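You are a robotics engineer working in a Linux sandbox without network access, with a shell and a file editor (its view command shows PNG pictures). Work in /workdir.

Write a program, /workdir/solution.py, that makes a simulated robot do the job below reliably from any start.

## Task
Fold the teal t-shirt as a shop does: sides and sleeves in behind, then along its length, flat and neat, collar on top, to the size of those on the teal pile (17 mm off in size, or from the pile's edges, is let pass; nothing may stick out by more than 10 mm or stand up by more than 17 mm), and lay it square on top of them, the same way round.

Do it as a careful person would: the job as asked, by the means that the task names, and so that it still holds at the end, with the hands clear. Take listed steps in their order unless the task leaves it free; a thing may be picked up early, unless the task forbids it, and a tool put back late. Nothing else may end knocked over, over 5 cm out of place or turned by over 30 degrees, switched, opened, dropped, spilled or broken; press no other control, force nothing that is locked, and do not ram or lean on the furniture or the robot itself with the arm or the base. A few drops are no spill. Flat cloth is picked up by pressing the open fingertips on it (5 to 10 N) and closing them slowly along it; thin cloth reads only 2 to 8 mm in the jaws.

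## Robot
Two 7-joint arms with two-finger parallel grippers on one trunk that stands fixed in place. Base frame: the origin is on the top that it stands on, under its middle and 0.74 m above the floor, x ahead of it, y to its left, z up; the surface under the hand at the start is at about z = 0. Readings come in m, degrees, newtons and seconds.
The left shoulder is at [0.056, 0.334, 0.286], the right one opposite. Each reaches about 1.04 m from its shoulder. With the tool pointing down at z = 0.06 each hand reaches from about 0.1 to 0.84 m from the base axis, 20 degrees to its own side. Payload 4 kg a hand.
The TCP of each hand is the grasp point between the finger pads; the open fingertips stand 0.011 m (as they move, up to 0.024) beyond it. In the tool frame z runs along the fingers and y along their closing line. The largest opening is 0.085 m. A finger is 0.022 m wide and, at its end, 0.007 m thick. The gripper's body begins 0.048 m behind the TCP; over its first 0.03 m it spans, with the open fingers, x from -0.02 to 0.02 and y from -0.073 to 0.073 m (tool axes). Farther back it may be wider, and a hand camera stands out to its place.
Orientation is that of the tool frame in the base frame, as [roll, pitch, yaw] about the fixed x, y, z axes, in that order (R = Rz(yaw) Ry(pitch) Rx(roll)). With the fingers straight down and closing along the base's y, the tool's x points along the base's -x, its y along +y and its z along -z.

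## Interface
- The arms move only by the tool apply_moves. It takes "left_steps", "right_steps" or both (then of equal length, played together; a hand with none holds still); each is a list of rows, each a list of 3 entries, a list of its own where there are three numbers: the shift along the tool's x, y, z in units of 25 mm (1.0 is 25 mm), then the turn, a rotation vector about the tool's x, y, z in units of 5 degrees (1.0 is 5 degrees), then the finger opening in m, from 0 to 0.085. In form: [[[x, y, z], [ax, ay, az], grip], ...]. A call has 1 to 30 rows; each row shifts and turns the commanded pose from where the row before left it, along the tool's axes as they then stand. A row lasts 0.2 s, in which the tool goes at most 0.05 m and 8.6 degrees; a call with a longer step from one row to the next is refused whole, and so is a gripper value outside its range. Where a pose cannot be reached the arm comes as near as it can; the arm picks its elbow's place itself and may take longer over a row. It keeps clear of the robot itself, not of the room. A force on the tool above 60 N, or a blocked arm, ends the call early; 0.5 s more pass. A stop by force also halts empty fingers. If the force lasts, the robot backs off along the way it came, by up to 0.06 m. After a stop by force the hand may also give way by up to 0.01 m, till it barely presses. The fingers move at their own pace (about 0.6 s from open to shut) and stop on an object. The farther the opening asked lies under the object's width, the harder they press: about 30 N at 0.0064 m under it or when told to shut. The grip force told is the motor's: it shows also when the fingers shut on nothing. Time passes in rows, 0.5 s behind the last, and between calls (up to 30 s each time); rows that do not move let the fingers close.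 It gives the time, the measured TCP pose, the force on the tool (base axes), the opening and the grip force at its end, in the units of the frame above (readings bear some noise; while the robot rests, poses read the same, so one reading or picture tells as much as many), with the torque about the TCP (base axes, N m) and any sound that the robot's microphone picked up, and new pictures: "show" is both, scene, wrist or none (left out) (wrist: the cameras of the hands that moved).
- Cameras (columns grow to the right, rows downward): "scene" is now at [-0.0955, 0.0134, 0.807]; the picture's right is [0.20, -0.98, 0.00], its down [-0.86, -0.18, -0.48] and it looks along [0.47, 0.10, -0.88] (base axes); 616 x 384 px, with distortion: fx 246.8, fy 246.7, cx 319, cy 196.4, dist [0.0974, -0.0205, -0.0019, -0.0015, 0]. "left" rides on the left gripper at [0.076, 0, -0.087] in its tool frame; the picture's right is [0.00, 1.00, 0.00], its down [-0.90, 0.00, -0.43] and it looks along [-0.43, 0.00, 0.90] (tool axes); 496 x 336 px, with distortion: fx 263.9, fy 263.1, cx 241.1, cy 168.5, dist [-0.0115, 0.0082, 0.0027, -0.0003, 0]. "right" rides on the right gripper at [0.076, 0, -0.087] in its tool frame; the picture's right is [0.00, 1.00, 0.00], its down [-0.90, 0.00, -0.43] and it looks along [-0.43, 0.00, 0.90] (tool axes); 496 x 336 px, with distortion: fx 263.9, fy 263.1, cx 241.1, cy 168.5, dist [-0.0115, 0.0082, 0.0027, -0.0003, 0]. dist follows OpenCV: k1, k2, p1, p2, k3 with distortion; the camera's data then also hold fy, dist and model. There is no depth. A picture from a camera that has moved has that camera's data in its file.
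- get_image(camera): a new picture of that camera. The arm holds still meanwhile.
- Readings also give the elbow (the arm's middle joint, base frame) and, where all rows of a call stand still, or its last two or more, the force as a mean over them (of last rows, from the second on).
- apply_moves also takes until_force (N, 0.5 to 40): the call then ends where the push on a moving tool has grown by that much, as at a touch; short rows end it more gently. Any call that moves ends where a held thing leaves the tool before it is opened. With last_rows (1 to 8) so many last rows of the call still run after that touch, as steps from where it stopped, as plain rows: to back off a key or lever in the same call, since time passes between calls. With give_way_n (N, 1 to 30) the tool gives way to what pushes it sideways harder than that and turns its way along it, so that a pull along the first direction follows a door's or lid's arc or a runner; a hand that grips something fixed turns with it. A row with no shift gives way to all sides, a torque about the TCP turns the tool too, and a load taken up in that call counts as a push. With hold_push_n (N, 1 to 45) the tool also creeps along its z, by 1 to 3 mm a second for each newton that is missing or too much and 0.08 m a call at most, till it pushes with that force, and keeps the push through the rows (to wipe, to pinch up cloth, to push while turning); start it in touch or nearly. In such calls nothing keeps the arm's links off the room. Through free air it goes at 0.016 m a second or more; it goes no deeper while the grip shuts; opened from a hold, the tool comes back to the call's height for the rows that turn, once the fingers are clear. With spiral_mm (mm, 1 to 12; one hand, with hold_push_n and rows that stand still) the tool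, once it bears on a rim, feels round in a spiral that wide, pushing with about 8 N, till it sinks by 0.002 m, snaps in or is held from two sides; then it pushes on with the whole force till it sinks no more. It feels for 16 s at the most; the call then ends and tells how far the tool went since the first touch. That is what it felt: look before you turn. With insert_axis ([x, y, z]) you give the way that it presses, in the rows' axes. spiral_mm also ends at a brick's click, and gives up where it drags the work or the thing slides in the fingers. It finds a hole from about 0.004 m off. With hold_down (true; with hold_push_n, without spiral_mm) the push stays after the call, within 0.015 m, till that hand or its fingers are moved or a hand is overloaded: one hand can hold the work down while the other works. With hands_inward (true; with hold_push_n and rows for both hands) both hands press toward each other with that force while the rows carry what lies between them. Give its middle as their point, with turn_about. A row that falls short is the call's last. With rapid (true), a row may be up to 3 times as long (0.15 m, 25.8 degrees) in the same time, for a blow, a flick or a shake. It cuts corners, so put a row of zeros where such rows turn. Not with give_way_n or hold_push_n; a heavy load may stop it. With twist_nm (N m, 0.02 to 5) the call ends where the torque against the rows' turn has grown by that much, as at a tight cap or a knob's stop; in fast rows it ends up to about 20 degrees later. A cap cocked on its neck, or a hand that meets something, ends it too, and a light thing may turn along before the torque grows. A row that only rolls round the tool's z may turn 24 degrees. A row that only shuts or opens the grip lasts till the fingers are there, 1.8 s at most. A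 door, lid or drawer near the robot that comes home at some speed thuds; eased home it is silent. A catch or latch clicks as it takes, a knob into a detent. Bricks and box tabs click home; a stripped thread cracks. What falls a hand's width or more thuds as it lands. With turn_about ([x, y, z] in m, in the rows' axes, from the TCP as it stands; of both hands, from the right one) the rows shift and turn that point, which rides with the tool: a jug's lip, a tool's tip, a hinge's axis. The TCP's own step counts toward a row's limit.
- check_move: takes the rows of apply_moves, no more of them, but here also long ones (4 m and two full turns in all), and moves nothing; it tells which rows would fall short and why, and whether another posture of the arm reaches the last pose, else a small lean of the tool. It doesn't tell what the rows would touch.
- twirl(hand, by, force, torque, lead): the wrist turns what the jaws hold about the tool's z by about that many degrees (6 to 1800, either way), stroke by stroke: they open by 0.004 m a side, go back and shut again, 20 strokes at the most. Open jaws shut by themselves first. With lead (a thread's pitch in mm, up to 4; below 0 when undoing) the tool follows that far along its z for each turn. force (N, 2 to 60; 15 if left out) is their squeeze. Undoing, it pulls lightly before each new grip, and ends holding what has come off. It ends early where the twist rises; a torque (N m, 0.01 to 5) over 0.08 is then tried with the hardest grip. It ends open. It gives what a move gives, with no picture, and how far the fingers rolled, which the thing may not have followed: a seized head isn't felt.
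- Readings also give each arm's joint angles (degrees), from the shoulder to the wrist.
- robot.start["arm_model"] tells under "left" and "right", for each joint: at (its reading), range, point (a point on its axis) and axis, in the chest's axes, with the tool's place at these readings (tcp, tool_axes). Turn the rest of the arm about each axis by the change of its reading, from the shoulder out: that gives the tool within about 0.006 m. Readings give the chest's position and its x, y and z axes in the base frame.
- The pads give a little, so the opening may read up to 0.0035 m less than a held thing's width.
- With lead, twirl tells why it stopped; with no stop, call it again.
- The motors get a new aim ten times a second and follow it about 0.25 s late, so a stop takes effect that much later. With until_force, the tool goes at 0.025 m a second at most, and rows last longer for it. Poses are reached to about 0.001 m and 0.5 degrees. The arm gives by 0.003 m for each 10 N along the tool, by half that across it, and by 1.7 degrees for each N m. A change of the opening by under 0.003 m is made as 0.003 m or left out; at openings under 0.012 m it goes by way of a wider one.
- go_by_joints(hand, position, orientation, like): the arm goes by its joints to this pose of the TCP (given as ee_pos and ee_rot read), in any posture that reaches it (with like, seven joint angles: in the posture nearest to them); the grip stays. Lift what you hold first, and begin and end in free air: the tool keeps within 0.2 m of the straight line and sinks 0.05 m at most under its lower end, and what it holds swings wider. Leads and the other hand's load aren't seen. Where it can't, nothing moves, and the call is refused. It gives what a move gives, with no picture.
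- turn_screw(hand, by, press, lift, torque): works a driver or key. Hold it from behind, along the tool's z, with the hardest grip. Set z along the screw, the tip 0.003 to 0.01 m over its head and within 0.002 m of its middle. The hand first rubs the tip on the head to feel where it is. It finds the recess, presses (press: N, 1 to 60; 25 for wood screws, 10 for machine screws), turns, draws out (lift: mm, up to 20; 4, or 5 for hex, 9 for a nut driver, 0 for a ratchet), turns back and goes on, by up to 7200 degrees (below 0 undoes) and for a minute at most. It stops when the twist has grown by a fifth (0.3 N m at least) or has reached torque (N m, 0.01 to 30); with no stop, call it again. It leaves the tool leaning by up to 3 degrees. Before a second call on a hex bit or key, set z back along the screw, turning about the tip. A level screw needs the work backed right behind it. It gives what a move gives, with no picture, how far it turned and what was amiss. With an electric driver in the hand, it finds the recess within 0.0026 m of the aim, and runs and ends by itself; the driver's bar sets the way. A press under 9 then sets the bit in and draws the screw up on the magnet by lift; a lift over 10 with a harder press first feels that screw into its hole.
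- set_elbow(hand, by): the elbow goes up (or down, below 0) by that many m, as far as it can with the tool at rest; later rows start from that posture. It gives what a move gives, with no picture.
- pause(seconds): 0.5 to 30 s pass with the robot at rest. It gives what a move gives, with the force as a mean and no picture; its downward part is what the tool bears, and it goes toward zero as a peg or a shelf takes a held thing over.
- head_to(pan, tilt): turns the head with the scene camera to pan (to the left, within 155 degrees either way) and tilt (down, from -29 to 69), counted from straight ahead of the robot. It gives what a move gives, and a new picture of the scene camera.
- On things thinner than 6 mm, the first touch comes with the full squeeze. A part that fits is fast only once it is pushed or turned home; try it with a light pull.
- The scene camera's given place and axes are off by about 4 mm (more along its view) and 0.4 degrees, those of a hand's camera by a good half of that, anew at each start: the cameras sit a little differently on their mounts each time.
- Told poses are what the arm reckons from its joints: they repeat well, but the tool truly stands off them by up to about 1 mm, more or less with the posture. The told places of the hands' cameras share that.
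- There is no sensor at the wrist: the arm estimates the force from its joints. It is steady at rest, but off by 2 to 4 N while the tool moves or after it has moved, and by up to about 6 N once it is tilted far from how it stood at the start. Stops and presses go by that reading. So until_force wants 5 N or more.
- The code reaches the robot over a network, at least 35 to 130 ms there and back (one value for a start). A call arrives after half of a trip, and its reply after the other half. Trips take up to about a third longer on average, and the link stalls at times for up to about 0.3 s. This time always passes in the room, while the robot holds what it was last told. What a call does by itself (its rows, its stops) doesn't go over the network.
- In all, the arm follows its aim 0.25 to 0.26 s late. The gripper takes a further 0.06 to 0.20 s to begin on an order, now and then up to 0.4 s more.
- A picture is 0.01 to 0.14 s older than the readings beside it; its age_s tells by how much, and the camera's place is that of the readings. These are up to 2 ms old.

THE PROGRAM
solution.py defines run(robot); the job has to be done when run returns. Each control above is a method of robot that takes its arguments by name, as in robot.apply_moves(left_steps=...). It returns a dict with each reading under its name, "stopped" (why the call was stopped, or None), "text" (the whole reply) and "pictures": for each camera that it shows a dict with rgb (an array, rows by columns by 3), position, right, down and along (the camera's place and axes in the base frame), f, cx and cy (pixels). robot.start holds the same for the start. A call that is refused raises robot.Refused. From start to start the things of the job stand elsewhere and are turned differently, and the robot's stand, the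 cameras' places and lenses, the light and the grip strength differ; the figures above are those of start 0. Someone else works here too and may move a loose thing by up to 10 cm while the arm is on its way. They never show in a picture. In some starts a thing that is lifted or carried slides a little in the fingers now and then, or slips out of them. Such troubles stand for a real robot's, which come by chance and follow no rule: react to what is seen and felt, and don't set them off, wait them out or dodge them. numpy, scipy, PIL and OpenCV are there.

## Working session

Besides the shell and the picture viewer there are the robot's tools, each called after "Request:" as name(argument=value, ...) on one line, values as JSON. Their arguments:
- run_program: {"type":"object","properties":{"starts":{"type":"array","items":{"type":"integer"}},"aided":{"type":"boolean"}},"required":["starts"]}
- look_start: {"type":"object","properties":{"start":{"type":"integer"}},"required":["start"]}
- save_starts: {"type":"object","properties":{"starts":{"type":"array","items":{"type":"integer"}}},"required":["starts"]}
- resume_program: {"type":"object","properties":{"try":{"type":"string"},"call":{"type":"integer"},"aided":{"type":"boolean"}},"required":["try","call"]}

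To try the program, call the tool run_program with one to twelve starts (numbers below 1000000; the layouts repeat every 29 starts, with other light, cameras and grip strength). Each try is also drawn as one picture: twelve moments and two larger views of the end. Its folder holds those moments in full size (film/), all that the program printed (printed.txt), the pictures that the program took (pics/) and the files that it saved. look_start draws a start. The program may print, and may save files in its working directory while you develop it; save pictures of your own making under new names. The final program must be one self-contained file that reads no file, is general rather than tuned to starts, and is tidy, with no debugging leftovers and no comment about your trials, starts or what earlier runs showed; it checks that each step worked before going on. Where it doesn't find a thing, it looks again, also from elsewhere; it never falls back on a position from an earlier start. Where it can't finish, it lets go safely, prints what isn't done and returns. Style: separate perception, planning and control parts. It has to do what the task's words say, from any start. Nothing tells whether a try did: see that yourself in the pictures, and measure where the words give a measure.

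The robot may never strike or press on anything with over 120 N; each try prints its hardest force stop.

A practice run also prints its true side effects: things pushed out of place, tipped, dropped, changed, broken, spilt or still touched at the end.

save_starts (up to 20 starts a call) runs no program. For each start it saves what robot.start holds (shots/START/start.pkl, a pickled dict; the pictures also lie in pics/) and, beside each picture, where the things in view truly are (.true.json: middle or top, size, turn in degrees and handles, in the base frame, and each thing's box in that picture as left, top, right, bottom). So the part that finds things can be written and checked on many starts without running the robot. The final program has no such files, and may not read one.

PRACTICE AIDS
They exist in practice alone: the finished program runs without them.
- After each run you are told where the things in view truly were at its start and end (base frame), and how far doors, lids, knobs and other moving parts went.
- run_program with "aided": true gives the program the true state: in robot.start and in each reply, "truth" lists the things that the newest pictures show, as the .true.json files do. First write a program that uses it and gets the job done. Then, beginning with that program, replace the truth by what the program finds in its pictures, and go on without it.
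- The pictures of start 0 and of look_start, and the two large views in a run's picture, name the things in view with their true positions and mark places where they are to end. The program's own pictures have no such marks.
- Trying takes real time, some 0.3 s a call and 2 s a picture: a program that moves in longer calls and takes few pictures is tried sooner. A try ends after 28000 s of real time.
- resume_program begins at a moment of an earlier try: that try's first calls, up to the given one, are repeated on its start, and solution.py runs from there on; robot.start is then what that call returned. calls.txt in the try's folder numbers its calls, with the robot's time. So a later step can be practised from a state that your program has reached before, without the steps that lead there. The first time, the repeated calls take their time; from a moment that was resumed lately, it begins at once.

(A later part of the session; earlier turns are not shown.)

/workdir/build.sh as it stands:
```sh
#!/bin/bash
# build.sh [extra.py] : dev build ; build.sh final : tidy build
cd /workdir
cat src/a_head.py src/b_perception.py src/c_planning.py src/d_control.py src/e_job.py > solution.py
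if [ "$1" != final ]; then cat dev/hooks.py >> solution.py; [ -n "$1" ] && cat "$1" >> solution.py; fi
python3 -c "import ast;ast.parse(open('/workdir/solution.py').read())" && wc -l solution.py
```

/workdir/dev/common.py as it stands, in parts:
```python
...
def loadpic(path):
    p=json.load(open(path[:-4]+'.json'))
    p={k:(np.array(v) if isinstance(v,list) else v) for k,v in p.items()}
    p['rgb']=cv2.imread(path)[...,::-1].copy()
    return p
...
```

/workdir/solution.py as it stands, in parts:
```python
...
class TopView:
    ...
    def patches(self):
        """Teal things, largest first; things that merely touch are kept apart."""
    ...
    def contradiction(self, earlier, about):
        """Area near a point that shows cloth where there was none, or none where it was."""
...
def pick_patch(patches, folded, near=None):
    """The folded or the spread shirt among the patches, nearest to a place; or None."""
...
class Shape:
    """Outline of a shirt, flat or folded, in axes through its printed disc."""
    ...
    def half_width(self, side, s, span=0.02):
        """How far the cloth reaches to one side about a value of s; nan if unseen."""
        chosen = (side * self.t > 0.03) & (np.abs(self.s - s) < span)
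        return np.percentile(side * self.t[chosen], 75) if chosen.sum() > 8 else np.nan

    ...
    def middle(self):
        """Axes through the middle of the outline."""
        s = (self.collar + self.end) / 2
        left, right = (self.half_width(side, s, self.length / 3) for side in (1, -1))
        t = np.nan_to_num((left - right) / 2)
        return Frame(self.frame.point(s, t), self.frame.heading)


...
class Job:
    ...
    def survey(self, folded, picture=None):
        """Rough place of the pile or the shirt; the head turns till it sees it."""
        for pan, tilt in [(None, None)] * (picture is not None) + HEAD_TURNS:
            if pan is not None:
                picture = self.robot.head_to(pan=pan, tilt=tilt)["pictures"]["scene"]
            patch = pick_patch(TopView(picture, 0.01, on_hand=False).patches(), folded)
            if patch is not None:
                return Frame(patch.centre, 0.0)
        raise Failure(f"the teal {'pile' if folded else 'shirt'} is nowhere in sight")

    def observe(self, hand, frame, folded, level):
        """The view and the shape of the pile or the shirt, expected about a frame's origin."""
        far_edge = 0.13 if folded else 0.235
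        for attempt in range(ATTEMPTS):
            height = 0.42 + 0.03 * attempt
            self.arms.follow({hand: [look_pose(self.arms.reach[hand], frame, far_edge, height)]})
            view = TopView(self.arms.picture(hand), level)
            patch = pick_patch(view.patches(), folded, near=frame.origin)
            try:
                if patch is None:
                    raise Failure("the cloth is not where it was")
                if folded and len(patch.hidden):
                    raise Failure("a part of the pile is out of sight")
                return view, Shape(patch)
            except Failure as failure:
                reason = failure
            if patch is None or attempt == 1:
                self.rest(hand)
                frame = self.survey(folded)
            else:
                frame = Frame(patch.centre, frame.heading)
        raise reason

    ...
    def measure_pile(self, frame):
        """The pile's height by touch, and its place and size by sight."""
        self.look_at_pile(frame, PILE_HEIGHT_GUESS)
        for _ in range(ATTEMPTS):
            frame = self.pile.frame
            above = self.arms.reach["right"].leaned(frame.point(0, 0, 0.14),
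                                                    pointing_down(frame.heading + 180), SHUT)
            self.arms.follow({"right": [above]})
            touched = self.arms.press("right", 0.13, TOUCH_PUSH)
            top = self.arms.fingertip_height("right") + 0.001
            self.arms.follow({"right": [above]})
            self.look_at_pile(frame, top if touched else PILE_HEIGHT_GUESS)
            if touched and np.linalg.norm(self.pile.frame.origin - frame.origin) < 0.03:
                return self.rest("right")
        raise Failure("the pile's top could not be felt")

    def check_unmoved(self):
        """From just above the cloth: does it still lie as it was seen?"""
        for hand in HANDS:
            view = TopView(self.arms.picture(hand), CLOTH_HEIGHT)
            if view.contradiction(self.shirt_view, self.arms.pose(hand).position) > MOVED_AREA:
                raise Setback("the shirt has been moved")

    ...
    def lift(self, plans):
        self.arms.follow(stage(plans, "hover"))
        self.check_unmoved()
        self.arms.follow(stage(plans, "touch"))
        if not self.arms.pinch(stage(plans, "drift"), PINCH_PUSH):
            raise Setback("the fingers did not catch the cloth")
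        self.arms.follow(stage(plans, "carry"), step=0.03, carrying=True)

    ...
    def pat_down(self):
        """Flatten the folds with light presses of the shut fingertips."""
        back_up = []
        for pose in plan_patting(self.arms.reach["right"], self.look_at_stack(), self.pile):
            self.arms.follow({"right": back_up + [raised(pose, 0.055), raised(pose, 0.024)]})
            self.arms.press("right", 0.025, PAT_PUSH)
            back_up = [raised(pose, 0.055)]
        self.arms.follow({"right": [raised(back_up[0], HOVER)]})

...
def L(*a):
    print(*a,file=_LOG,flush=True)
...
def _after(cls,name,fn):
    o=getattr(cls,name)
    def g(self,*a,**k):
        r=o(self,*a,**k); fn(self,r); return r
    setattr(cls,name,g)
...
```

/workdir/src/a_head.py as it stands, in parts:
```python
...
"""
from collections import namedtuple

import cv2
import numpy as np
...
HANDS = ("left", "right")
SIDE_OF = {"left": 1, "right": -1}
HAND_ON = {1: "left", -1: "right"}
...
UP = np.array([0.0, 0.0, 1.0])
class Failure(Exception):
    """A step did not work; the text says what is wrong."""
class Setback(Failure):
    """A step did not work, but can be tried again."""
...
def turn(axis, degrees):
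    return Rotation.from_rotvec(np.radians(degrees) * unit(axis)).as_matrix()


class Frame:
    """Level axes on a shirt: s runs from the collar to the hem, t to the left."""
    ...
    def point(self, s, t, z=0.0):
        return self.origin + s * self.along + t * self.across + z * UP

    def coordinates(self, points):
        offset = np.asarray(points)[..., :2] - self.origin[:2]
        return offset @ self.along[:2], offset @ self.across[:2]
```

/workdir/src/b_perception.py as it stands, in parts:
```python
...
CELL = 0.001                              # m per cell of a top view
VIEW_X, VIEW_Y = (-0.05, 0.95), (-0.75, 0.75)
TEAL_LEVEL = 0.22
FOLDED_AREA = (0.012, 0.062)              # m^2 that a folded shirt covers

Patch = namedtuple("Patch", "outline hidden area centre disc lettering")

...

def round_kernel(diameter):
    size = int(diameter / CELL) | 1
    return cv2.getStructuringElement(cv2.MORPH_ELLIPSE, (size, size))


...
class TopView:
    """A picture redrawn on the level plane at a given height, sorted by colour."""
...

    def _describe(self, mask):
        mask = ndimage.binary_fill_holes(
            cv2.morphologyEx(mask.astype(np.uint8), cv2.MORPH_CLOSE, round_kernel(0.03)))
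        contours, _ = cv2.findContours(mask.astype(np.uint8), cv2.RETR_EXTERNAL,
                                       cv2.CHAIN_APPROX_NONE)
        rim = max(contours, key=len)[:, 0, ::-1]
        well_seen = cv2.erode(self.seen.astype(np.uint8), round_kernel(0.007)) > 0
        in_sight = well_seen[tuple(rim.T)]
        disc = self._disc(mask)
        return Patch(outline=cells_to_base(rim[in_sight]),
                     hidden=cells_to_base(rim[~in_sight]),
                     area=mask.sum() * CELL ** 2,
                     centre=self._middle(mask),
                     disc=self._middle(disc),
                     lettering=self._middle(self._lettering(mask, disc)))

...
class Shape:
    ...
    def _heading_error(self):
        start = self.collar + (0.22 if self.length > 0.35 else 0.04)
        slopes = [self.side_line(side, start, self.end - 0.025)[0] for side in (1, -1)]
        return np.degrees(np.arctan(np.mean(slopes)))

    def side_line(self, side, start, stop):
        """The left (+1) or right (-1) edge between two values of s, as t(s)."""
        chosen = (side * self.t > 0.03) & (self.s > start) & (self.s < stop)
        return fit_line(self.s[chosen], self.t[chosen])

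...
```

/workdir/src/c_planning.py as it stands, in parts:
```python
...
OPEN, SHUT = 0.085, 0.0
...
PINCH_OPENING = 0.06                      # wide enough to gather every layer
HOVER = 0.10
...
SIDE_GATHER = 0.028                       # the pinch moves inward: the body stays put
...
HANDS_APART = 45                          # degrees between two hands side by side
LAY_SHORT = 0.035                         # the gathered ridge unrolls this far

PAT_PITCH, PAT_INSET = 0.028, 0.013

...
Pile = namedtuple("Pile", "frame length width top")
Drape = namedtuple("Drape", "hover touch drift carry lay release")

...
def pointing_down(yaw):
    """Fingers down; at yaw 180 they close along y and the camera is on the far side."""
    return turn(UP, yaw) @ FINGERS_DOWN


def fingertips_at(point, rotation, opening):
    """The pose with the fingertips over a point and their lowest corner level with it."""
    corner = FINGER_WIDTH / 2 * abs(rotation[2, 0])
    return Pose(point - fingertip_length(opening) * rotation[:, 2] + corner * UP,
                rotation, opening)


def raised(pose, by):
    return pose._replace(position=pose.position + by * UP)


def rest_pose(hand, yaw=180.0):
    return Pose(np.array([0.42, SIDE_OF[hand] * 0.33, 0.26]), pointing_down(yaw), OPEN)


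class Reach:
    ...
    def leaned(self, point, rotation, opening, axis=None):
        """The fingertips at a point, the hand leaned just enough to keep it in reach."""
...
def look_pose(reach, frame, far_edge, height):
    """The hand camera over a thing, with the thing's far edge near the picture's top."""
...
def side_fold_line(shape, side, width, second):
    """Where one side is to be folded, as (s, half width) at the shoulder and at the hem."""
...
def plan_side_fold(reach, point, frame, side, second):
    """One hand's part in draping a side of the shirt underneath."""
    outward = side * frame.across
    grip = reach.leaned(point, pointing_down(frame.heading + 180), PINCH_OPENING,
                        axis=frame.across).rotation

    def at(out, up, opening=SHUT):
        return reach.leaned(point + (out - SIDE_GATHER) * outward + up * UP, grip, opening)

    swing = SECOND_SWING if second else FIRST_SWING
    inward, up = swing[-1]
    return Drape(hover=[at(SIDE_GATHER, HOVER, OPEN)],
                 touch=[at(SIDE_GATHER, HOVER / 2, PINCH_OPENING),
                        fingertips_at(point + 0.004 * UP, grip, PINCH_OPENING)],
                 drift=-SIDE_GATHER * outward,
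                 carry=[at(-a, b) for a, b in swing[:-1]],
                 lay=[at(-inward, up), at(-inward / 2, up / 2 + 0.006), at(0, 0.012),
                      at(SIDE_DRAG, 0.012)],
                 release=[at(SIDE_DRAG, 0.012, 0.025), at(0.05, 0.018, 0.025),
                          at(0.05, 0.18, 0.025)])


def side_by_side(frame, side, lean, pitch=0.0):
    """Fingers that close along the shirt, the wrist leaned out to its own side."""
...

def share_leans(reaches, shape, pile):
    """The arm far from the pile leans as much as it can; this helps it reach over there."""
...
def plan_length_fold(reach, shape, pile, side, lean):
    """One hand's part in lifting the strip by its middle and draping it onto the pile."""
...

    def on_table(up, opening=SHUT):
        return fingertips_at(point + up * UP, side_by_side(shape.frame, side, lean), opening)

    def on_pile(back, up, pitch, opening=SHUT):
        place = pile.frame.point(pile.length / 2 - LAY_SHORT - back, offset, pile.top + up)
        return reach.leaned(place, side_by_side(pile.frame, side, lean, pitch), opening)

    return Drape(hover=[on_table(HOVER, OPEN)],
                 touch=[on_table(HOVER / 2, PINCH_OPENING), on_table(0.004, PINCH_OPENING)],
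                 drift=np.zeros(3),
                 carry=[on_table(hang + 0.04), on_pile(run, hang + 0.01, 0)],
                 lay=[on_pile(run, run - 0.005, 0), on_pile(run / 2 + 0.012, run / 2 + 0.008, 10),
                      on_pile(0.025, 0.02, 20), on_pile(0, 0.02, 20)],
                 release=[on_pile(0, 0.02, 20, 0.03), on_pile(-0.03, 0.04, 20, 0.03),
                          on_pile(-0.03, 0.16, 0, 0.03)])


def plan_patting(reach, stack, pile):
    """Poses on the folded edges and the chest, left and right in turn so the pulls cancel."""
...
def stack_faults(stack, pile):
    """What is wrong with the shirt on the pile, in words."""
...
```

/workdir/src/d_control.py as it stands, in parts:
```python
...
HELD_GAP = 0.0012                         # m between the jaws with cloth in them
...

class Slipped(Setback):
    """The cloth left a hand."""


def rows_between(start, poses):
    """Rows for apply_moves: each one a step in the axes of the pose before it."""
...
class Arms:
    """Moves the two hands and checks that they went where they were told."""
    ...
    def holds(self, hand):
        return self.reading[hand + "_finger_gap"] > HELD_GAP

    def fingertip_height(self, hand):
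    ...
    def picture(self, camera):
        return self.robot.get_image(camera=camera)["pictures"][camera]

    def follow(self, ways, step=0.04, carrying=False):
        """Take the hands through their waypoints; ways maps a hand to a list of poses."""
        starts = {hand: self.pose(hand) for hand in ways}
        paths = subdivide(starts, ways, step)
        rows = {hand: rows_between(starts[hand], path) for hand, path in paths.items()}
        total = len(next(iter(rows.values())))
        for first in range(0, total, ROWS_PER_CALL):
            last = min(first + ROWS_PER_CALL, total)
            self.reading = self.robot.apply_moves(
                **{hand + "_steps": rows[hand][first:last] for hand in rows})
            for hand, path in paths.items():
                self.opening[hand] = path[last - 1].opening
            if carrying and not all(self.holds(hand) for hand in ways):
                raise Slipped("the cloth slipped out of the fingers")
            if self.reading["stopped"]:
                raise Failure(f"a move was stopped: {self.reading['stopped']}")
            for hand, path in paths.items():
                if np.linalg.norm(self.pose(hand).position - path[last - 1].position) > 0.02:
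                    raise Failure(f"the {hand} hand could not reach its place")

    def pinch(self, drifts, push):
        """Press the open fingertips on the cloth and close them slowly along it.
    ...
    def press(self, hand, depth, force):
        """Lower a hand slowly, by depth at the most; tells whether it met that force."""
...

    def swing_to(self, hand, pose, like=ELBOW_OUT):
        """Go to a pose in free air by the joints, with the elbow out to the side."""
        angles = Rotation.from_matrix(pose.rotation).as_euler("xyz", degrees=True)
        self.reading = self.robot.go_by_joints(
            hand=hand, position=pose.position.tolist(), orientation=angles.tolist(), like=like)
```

View /workdir/viz/a.png

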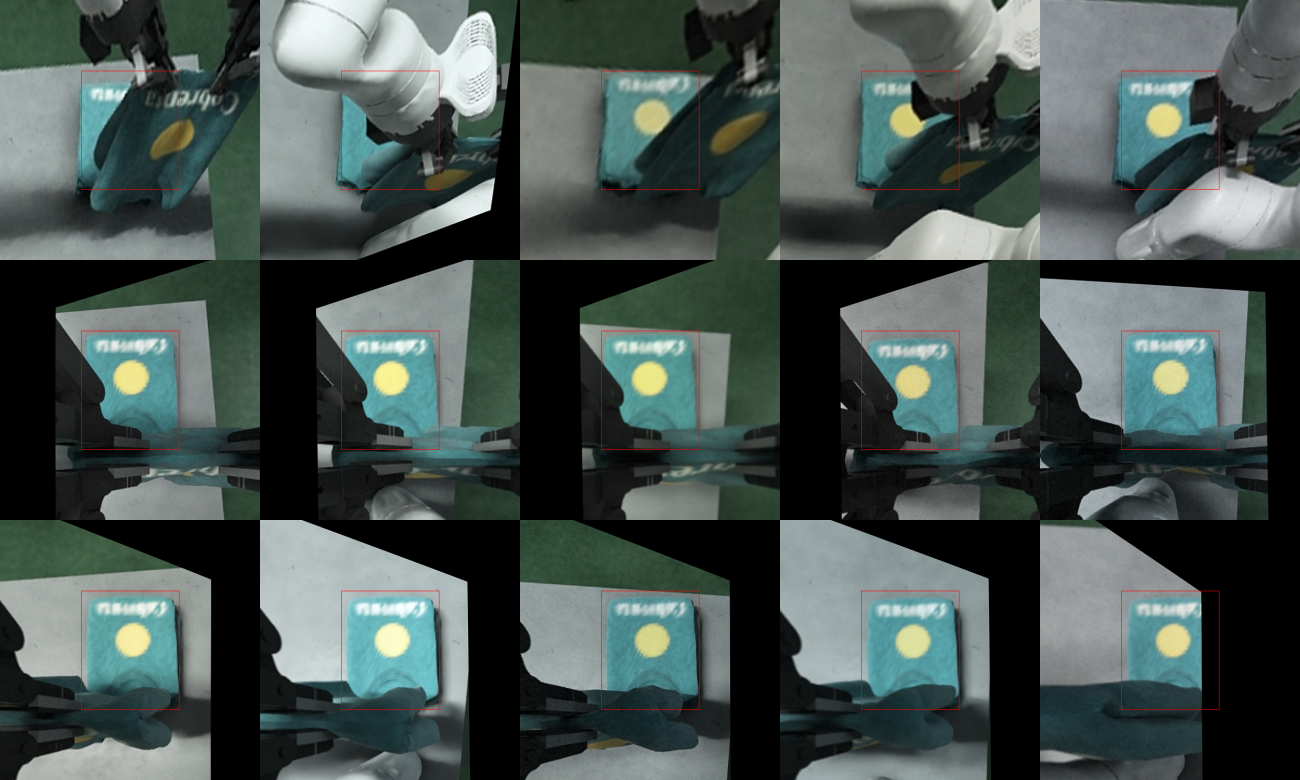

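```bash
cd /workdir && cp -r src src_v2 && python3 - <<'E'
def sub(f,a,b):
    s=open(f).read(); assert s.count(a)==1,(f,a,s.count(a)); open(f,'w').write(s.replace(a,b))
P='src/b_perception.py'
sub(P,'''    def _describe(self, mask):
''','''    def locate(self, earlier, frame):
        """Find again the print of a folded shirt that lay about a frame: (likeness, frame)."""
        pattern = earlier._print_area(frame, 0.0)
        matches = []
        for degrees in range(-30, 31, 2):
            turned = Frame(frame.origin, frame.heading + degrees)
            likeness = cv2.matchTemplate(self._print_area(turned, SEARCH), pattern,
                                         cv2.TM_CCOEFF_NORMED)
            s, t = np.multiply(np.unravel_index(likeness.argmax(), likeness.shape),
                               2 * CELL) - SEARCH
            matches.append((likeness.max(), Frame(turned.point(s, t), turned.heading)))
        return max(matches, key=lambda match: match[0])

    def _print_area(self, frame, margin):
        s, t = np.meshgrid(np.arange(-0.03 - margin, 0.13 + margin, 2 * CELL),
                           np.arange(-0.11 - margin, 0.11 + margin, 2 * CELL), indexing="ij")
        cells = base_to_cells(frame.point(s[..., None], t[..., None])).astype(np.float32)
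        return cv2.remap(self.tint, cells[..., 1], cells[..., 0], cv2.INTER_LINEAR)

    def _describe(self, mask):
''')
sub(P,'''def round_kernel(''','''def base_to_cells(points):
    return (points[..., :2] - (VIEW_X[0], VIEW_Y[0])) / CELL


def round_kernel(''')
sub(P,'''FOLDED_AREA = (0.012, 0.062)              # m^2 that a folded shirt covers
''','''FOLDED_AREA = (0.012, 0.062)              # m^2 that a folded shirt covers
SEARCH = 0.12                             # m around its old place that a thing is sought
''')
sub(P,'''        start = self.collar + (0.22 if self.length > 0.35 else 0.04)
        slopes = [self.side_line(side, start, self.end - 0.025)[0] for side in (1, -1)]
        return np.degrees(np.arctan(np.mean(slopes)))
''','''        full_length = self.length > 0.35
        start = self.collar + (0.22 if full_length else 0.04)
        slopes = [self.side_line(side, start, self.end - 0.025)[0] for side in (1, -1)]
        one_is_askew = full_length and np.ptp(slopes) > 0.12
        return np.degrees(np.arctan(min(slopes, key=abs) if one_is_askew else np.mean(slopes)))
''')
E
cat > dev/tloc.py <<'E'
import sys; sys.path.insert(0,'/workdir/dev')
from stages import truth_pile, loadpic
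import glob,re,os,pickle,time
exec(''.join(open('/workdir/src/'+f).read() for f in('a_head.py','b_perception.py')))
rng=np.random.default_rng(0)
for run in sorted(glob.glob(f'/workdir/runs/028_*')):
    o,hd,pl_,pw,top=pickle.load(open(run+'/state.pkl','rb'))['pile']; M=Frame(o,hd)
    fs=sorted(glob.glob(run+'/pics/*.png')); i=max(k for k,f in enumerate(fs) if 'scene' in f)
    e=loadpic(fs[i-3]); out=[]
    E0=TopView(e,top)
    d=np.r_[rng.uniform(-0.07,0.07,2),0]; a=rng.uniform(-20,20); R=turn(UP,a)
    e2=dict(e,position=R@(e['position']-M.origin)+M.origin+d,right=R@e['right'],down=R@e['down'],along=R@e['along']); E2=TopView(e2,top); M2=Frame(M.origin+d,hd+a)
    for f in fs[i+1:i+3]:
        t0=time.time(); V=TopView(loadpic(f),top)
        for E_,M_ in((E0,M),(E2,M2)):
            sc,F=V.locate(E_,M_); out.append('%.2f (%3.0f %3.0f %4.1f)'%(sc,*[1e3*x for x in M.coordinates(F.origin)],F.heading-hd))
    print(run[-2:],' '.join(out),'%.2fs'%(time.time()-t0))
E
python3 dev/tloc.py
```

```text
29 0.91 (  0  -4  2.0) 0.91 ( -1  -3  1.6) 0.96 ( -6  -6  2.0) 0.96 ( -6  -4 -0.4) 0.22s
33 0.91 ( -2  -4  0.0) 0.91 ( -2  -4  0.5) 0.96 (  0  -6  2.0) 0.96 (  0  -6  0.5) 0.23s
36 0.89 (  0  -6  2.0) 0.89 (  1  -6  1.7) 0.97 ( -4  -6  2.0) 0.97 ( -3  -6  1.7) 0.23s
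38 0.93 ( -2   2  2.0) 0.93 ( -2   4  0.1) 0.98 ( -6  -2  0.0) 0.98 ( -6  -2  0.1) 0.23s
44 0.82 ( -6  -4  0.0) 0.82 ( -5  -4  1.2) 0.95 (-10  -6  0.0) 0.95 (-11  -6  1.2) 0.23s
48 0.85 (-10  -4  0.0) 0.85 ( -9  -3 -0.3) 0.97 (-10  -4  2.0) 0.97 ( -9  -4  1.7) 0.21s
49 0.91 ( -4   2  2.0) 0.91 ( -5   3  1.1) 0.96 ( -2  -4  0.0) 0.96 ( -1  -5  1.1) 0.24s
55 0.83 ( -4  -0  0.0) 0.83 ( -5  -1  1.9) 0.94 ( -6  -2  2.0) 0.94 ( -7  -3  1.9) 0.20s
56 0.98 (  2  -2  2.0) 0.98 (  1  -1 -0.1) 0.84 ( -4  -2  0.0) 0.84 ( -5  -3 -0.1) 0.23s
57 0.94 ( -2   2  2.0) 0.94 ( -2   1  2.0) 0.97 ( -2  -0  0.0) 0.97 ( -2  -1  2.0) 0.24s
```

```bash
cd /workdir && for d in 0.006 0.011; do sed "s/M=Frame(o,hd)/M=Frame(o,hd); top-=$d/" dev/tloc.py > /tmp/t.py; python3 /tmp/t.py | cut -c1-22,43-63 | paste - - ; echo; done
```

```text
29 0.91 (  4  -4  2.0) 0.96 ( -2  -4  2.0) 	33 0.91 (  4  -6  0.0) 0.96 (  6  -4  2.0) 
36 0.89 (  4  -6  2.0) 0.96 (  0  -4  2.0) 	38 0.93 (  2   2  0.0) 0.98 ( -2   0  0.0) 
44 0.82 ( -2  -6  2.0) 0.94 ( -6  -4  0.0) 	48 0.85 ( -6  -4  0.0) 0.97 ( -6  -2  2.0) 
49 0.91 ( -0   2  0.0) 0.96 (  2  -2  0.0) 	55 0.83 (  0   0  0.0) 0.94 ( -2   0  0.0) 
56 0.98 (  6  -2  0.0) 0.85 (  0   0  0.0) 	57 0.94 (  2   2  0.0) 0.97 (  2   2  0.0) 

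29 0.91 (  8  -4  0.0) 0.96 (  2  -2  0.0) 	33 0.91 (  6  -6  0.0) 0.96 ( 10  -2  0.0) 
36 0.89 (  8  -6  0.0) 0.96 (  4  -2  0.0) 	38 0.93 (  4   2  0.0) 0.97 ( -0   2  0.0) 
44 0.82 (  2  -6  0.0) 0.94 ( -2  -4  2.0) 	48 0.85 ( -2  -4  0.0) 0.97 ( -2  -0  0.0) 
49 0.91 (  4   0  2.0) 0.96 (  6  -2  2.0) 	55 0.83 (  4  -2  0.0) 0.93 (  2   2  0.0) 
56 0.98 ( 10  -2  0.0) 0.85 (  4   2  0.0) 	57 0.94 (  6   0  2.0) 0.97 (  6   2  2.0) 
```

```bash
cd /workdir && python3 - <<'E'
def sub(f,a,b):
    s=open(f).read(); assert s.count(a)==1,(f,a,s.count(a)); open(f,'w').write(s.replace(a,b))
P='src/c_planning.py'
sub(P,'''Drape = namedtuple("Drape", "hover touch drift carry lay release")''','''Drape = namedtuple("Drape", "hover touch drift carry lay release put_back")''')
sub(P,'''                          at(0.05, 0.18, 0.025)])
''','''                          at(0.05, 0.18, 0.025)],
                 put_back=[at(SIDE_GATHER, 0.012)])


def overhang(shape, side, line):
    """How far the cloth reaches beyond the line that a side was to be folded on."""
    places = np.linspace(shape.collar + 0.04, shape.end - 0.02, 12)
    beyond = [shape.half_width(side, s) - np.interp(s, *np.transpose(line)) for s in places]
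    return np.nanmax(beyond + [0.0])
''')
sub(P,'''    def on_pile(back, up, pitch, opening=SHUT):
        place = pile.frame.point(pile.length / 2 - LAY_SHORT - back, offset, pile.top + up)
        return reach.leaned(place, side_by_side(pile.frame, side, lean, pitch), opening)

    return Drape(hover=[on_table(HOVER, OPEN)],
                 touch=[on_table(HOVER / 2, PINCH_OPENING), on_table(0.004, PINCH_OPENING)],
                 drift=np.zeros(3),
                 carry=[on_table(hang + 0.04), on_pile(run, hang + 0.01, 0)],
                 lay=[on_pile(run, run - 0.005, 0), on_pile(run / 2 + 0.012, run / 2 + 0.008, 10),
                      on_pile(0.025, 0.02, 20), on_pile(0, 0.02, 20)],
                 release=[on_pile(0, 0.02, 20, 0.03), on_pile(-0.03, 0.04, 20, 0.03),
                          on_pile(-0.03, 0.16, 0, 0.03)])
''','''    def on_pile(back, up, opening=SHUT, pitch=LAY_PITCH, aside=0.0):
        place = pile.frame.point(pile.length / 2 - LAY_SHORT - back, offset + aside,
                                 pile.top + up)
        return reach.leaned(place, side_by_side(pile.frame, side, lean, pitch), opening)

    return Drape(hover=[on_table(HOVER, OPEN)],
                 touch=[on_table(HOVER / 2, PINCH_OPENING), on_table(0.004, PINCH_OPENING)],
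                 drift=np.zeros(3),
                 carry=[on_table(hang + 0.04), on_pile(run, hang + 0.02, pitch=0, aside=0.07)],
                 lay=[on_pile(run, hang + 0.01), on_pile(run, run - 0.005),
                      on_pile(run / 2 + 0.012, run / 2 + 0.008), on_pile(0.025, 0.02),
                      on_pile(0, 0.02)],
                 release=[on_pile(0, 0.02, 0.03), on_pile(-0.03, 0.04, 0.03),
                          on_pile(-0.03, 0.16, 0.03, pitch=0)],
                 put_back=[on_table(0.02)])
''')
sub(P,'''LAY_SHORT = 0.035                         # the gathered ridge unrolls this far
''','''LAY_SHORT = 0.035                         # the gathered ridge unrolls this far
LAY_PITCH = 20                            # degrees that the wrists lead the fingertips
''')
E
cat > src/e_job.py <<'E'
# --------------------------------------------------------------------------
# The job
# --------------------------------------------------------------------------

ATTEMPTS = 4
HEAD_TURNS = [(0, 60), (-35, 55), (35, 55), (0, 40)]      # pan, tilt
CLOTH_HEIGHT = 0.004
PILE_HEIGHT_GUESS = 0.035
EDGE_BELOW_TOP = 0.011                    # m from a folded shirt's top to its outline
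ROUNDED_EDGES = 0.006                     # m of a folded shirt's size that the outline misses
PINCH_PUSH, PAT_PUSH, TOUCH_PUSH = 8.0, 10.0, 6.0
MOVED_AREA = 0.0012                       # m^2 of changed picture that mean a move
MOVED_DISTANCE, MOVED_ANGLE = 0.014, 5.0
OVERHANG_LIMIT = 0.018


class Job:
    """The steps of the job. The right hand's camera measures both the shirt and the
    pile, so that its own error drops out when the one is laid on the other."""

    def __init__(self, robot):
        self.robot = robot
        self.arms = Arms(robot)
        self.shirt = self.shirt_view = None
        self.pile = self.pile_view = None
        self.plans = {}

    # Looking

    def survey(self, folded, picture=None):
        """Rough place of the pile or the shirt; the head turns till it sees it."""
        for pan, tilt in [(None, None)] * (picture is not None) + HEAD_TURNS:
            if pan is not None:
                picture = self.robot.head_to(pan=pan, tilt=tilt)["pictures"]["scene"]
            patch = pick_patch(TopView(picture, 0.01, on_hand=False).patches(), folded)
            if patch is not None:
                return Frame(patch.centre, 0.0)
        raise Failure(f"the teal {'pile' if folded else 'shirt'} is nowhere in sight")

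    def observe(self, frame, folded, level):
        """The view and the shape of the pile or the shirt, expected about a frame's origin."""
        far_edge = 0.13 if folded else 0.235
        for attempt in range(ATTEMPTS):
            pose = look_pose(self.arms.reach["right"], frame, far_edge, 0.42 + 0.03 * attempt)
            self.arms.follow({"right": [pose]})
            view = TopView(self.arms.picture("right"), level)
            patch = pick_patch(view.patches(), folded, near=frame.origin)
            try:
                if patch is None:
                    raise Failure("the cloth is not where it was")
                if folded and len(patch.hidden):
                    raise Failure("a part of the pile is out of sight")
                return view, Shape(patch)
            except Failure as failure:
                reason = failure
            if patch is None or attempt == 1:
                self.rest("right")
                frame = self.survey(folded)
            else:
                frame = Frame(patch.centre, frame.heading)
        raise reason

    def look_at_shirt(self, frame=None):
        self.shirt_view, self.shirt = self.observe(frame or self.shirt.middle(), False,
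                                                   CLOTH_HEIGHT)

    def look_at_pile(self, frame, top):
        self.pile_view, shape = self.observe(frame, True, top - EDGE_BELOW_TOP)
        width = shape.width((shape.collar + shape.end) / 2, shape.length / 3)
        self.pile = Pile(shape.middle(), shape.length + ROUNDED_EDGES, width + ROUNDED_EDGES, top)

    def look_at_stack(self):
        return self.observe(self.pile.frame, True, self.pile.top + 0.012)[1]

    def measure_pile(self, frame):
        """The pile's height by touch, and its place and size by sight."""
        self.look_at_pile(frame, PILE_HEIGHT_GUESS)
        for _ in range(ATTEMPTS):
            frame = self.pile.frame
            above = self.arms.reach["right"].leaned(frame.point(0, 0, 0.14),
                                                    pointing_down(frame.heading + 180), SHUT)
            self.arms.follow({"right": [above]})
            touched = self.arms.press("right", 0.13, TOUCH_PUSH)
            top = self.arms.fingertip_height("right") + 0.001
            self.arms.follow({"right": [above]})
            self.look_at_pile(frame, top if touched else PILE_HEIGHT_GUESS)
            if touched and np.linalg.norm(self.pile.frame.origin - frame.origin) < 0.03:
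                return
        raise Failure("the pile's top could not be felt")

    def check_shirt_unmoved(self):
        """From just above the cloth: does it still lie as it was seen?"""
        for hand in HANDS:
            view = TopView(self.arms.picture(hand), CLOTH_HEIGHT)
            if view.contradiction(self.shirt_view, self.arms.pose(hand).position) > MOVED_AREA:
                raise Setback("the shirt has been moved")

    def follow_pile(self):
        """With the shirt in the hands: find the pile again, in case it has been moved."""
        old = self.pile.frame
        views = [TopView(self.arms.picture(hand), self.pile.top - EDGE_BELOW_TOP)
                 for hand in HANDS]
        likeness, new = max((view.locate(self.pile_view, old) for view in views),
                            key=lambda match: match[0])
        if likeness < 0.5:
            raise Failure("the pile is no longer in sight")
        if (np.linalg.norm(new.origin - old.origin) > MOVED_DISTANCE
                or abs(new.heading - old.heading) > MOVED_ANGLE):
            self.pile = self.pile._replace(frame=new)

    # Handling

    def stage(self, name):
        return {hand: getattr(plan, name) for hand, plan in self.plans.items()}

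    def rest(self, *hands):
        for hand in hands:
            self.arms.follow({hand: [rest_pose(hand)]})

    def lift(self):
        self.arms.follow(self.stage("hover"))
        self.check_shirt_unmoved()
        self.arms.follow(self.stage("touch"))
        if not self.arms.pinch(self.stage("drift"), PINCH_PUSH):
            raise Setback("the fingers did not catch the cloth")
        self.arms.follow(self.stage("carry"), step=0.03, carrying=True)

    def lay(self):
        self.arms.follow(self.stage("lay"), step=0.022, carrying=True)
        self.arms.follow(self.stage("release"), step=0.022)

    def let_go(self):
        """Put held cloth back on the table, open the hands and take them away."""
        if any(self.arms.holds(hand) for hand in self.plans):
            with suppress(Failure, self.robot.Refused):
                self.arms.follow(self.stage("put_back"), step=0.022)
        hands = list(self.plans or HANDS)
        self.plans = {}
        with suppress(Failure, self.robot.Refused):
            self.arms.open_and_raise(hands)
            self.rest(*hands)

    # Steps

    def get_ready(self):
        first_picture = self.robot.start["pictures"]["scene"]
        for hand in HANDS:
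            try:
                self.arms.swing_to(hand, rest_pose(hand))
            except self.robot.Refused:
                self.rest(hand)
        self.measure_pile(self.survey(True, first_picture))
        self.look_at_shirt(self.survey(False, first_picture))

    def fold_side(self, side, second):
        at_shoulder, at_hem = HAND_ON[-side], HAND_ON[side]
        frame = self.shirt.frame
        line = side_fold_line(self.shirt, side, self.pile.width, second)
        self.plans = {hand: plan_side_fold(self.arms.reach[hand], frame.point(s, side * half),
                                           frame, side, second)
                      for hand, (s, half) in zip((at_shoulder, at_hem), line)}
        self.rest("right")
        self.arms.follow({at_hem: self.plans[at_hem].hover})
        self.lift()
        self.lay()
        self.rest(at_shoulder, at_hem)
        self.look_at_shirt()
        if overhang(self.shirt, side, line) > OVERHANG_LIMIT:
            raise Setback("cloth still reaches beyond the fold")

    def fold_onto_pile(self):
        self.look_at_pile(self.pile.frame, self.pile.top)
        self.rest("right")
        leans = share_leans(self.arms.reach, self.shirt, self.pile)

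        def plan():
            return {hand: plan_length_fold(self.arms.reach[hand], self.shirt, self.pile,
                                           SIDE_OF[hand], leans[hand]) for hand in HANDS}

        self.plans = plan()
        self.lift()
        self.follow_pile()
        self.plans = plan()
        self.lay()
        self.plans = {}
        self.arms.follow({"left": [rest_pose("left", 90)]})

    def pat_down(self):
        """Flatten the folds with light presses of the shut fingertips."""
        back_up = []
        for pose in plan_patting(self.arms.reach["right"], self.look_at_stack(), self.pile):
            self.arms.follow({"right": back_up + [raised(pose, 0.055), raised(pose, 0.024)]})
            self.arms.press("right", 0.025, PAT_PUSH)
            back_up = [raised(pose, 0.055)]
        self.arms.follow({"right": [raised(back_up[0], HOVER)]})

    def inspect(self):
        faults = stack_faults(self.look_at_stack(), self.pile)
        if faults:
            raise Failure("; ".join(faults))

    def persist(self, step):
        """Do a step; after a setback let go, look at the shirt and do it again."""
        for _ in range(ATTEMPTS - 1):
            try:
                return step()
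            except Setback:
                self.let_go()
                self.look_at_shirt()
        return step()


def run(robot):
    job = Job(robot)
    steps = [("find the pile and the shirt", job.get_ready),
             ("fold the left side in", lambda: job.fold_side(1, second=False)),
             ("fold the right side in", lambda: job.fold_side(-1, second=True)),
             ("fold the shirt onto the pile", job.fold_onto_pile),
             ("flatten it", job.pat_down),
             ("have it lie square on the pile", job.inspect)]
    for index, (_, step) in enumerate(steps):
        try:
            job.persist(step)
        except (Failure, robot.Refused) as failure:
            job.let_go()
            print(f"Not done ({failure}):", ", ".join(name for name, _ in steps[index:]))
            return
    print("The shirt lies folded on the pile.")
E
python3 - <<'E'
def sub(f,a,b):
    s=open(f).read(); assert s.count(a)==1,(f,a,s.count(a)); open(f,'w').write(s.replace(a,b))
sub('src/a_head.py','from collections import namedtuple\n','from collections import namedtuple\nfrom contextlib import suppress\n')
sub('src/d_control.py','''class Slipped(Setback):
    """The cloth left a hand."""


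''','')
sub('src/d_control.py','raise Slipped(','raise Setback(')
sub('src/d_control.py','''    def swing_to(''','''    def open_and_raise(self, hands):
        """Let go where the hands are and take them straight up, clear of the cloth."""
        ways = {}
        for hand in hands:
            pose = self.pose(hand)
            pose = pose._replace(opening=max(pose.opening, 0.03))
            ways[hand] = [pose] * 3 + [raised(pose, max(0.0, 0.2 - pose.position[2]))]
        self.follow(ways)

    def swing_to(''')
E
cat > dev/x.py <<'E'
_after(TopView,'locate',lambda v,r:L('NOTE locate %.2f'%r[0],r[1].origin.round(3),round(r[1].heading,1)))
_o=overhang
def overhang(*a):
    r=_o(*a); L('NOTE overhang %.0f'%(r*1e3)); return r
_after(Job,'let_go',lambda j,r:P('LET GO'))
E
./build.sh dev/x.py; python3 -m pyflakes solution.py 2>/dev/null | head
```

```text
928 solution.py
```

```bash
cd /workdir && python3 - <<'E'
def sub(f,a,b):
    s=open(f).read(); assert s.count(a)==1,(f,a,s.count(a)); open(f,'w').write(s.replace(a,b))
sub('src/d_control.py','''        return self.reading[hand + "_finger_gap"] > HELD_GAP''','''        return self.opening[hand] == SHUT and self.reading[hand + "_finger_gap"] > HELD_GAP''')
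P='src/c_planning.py'
sub(P,'''    def on_table(up, opening=SHUT):
        return fingertips_at(point + up * UP, side_by_side(shape.frame, side, lean), opening)
''','''    def on_table(up, opening=SHUT, ahead=0.0):
        return fingertips_at(point + up * UP + ahead * shape.frame.along,
                             side_by_side(shape.frame, side, lean), opening)
''')
sub(P,"put_back=[on_table(0.02)])","put_back=[on_table(0.02, ahead=PINCH_OPENING / 2)])")
E
./build.sh dev/x.py
```

```text
929 solution.py
```

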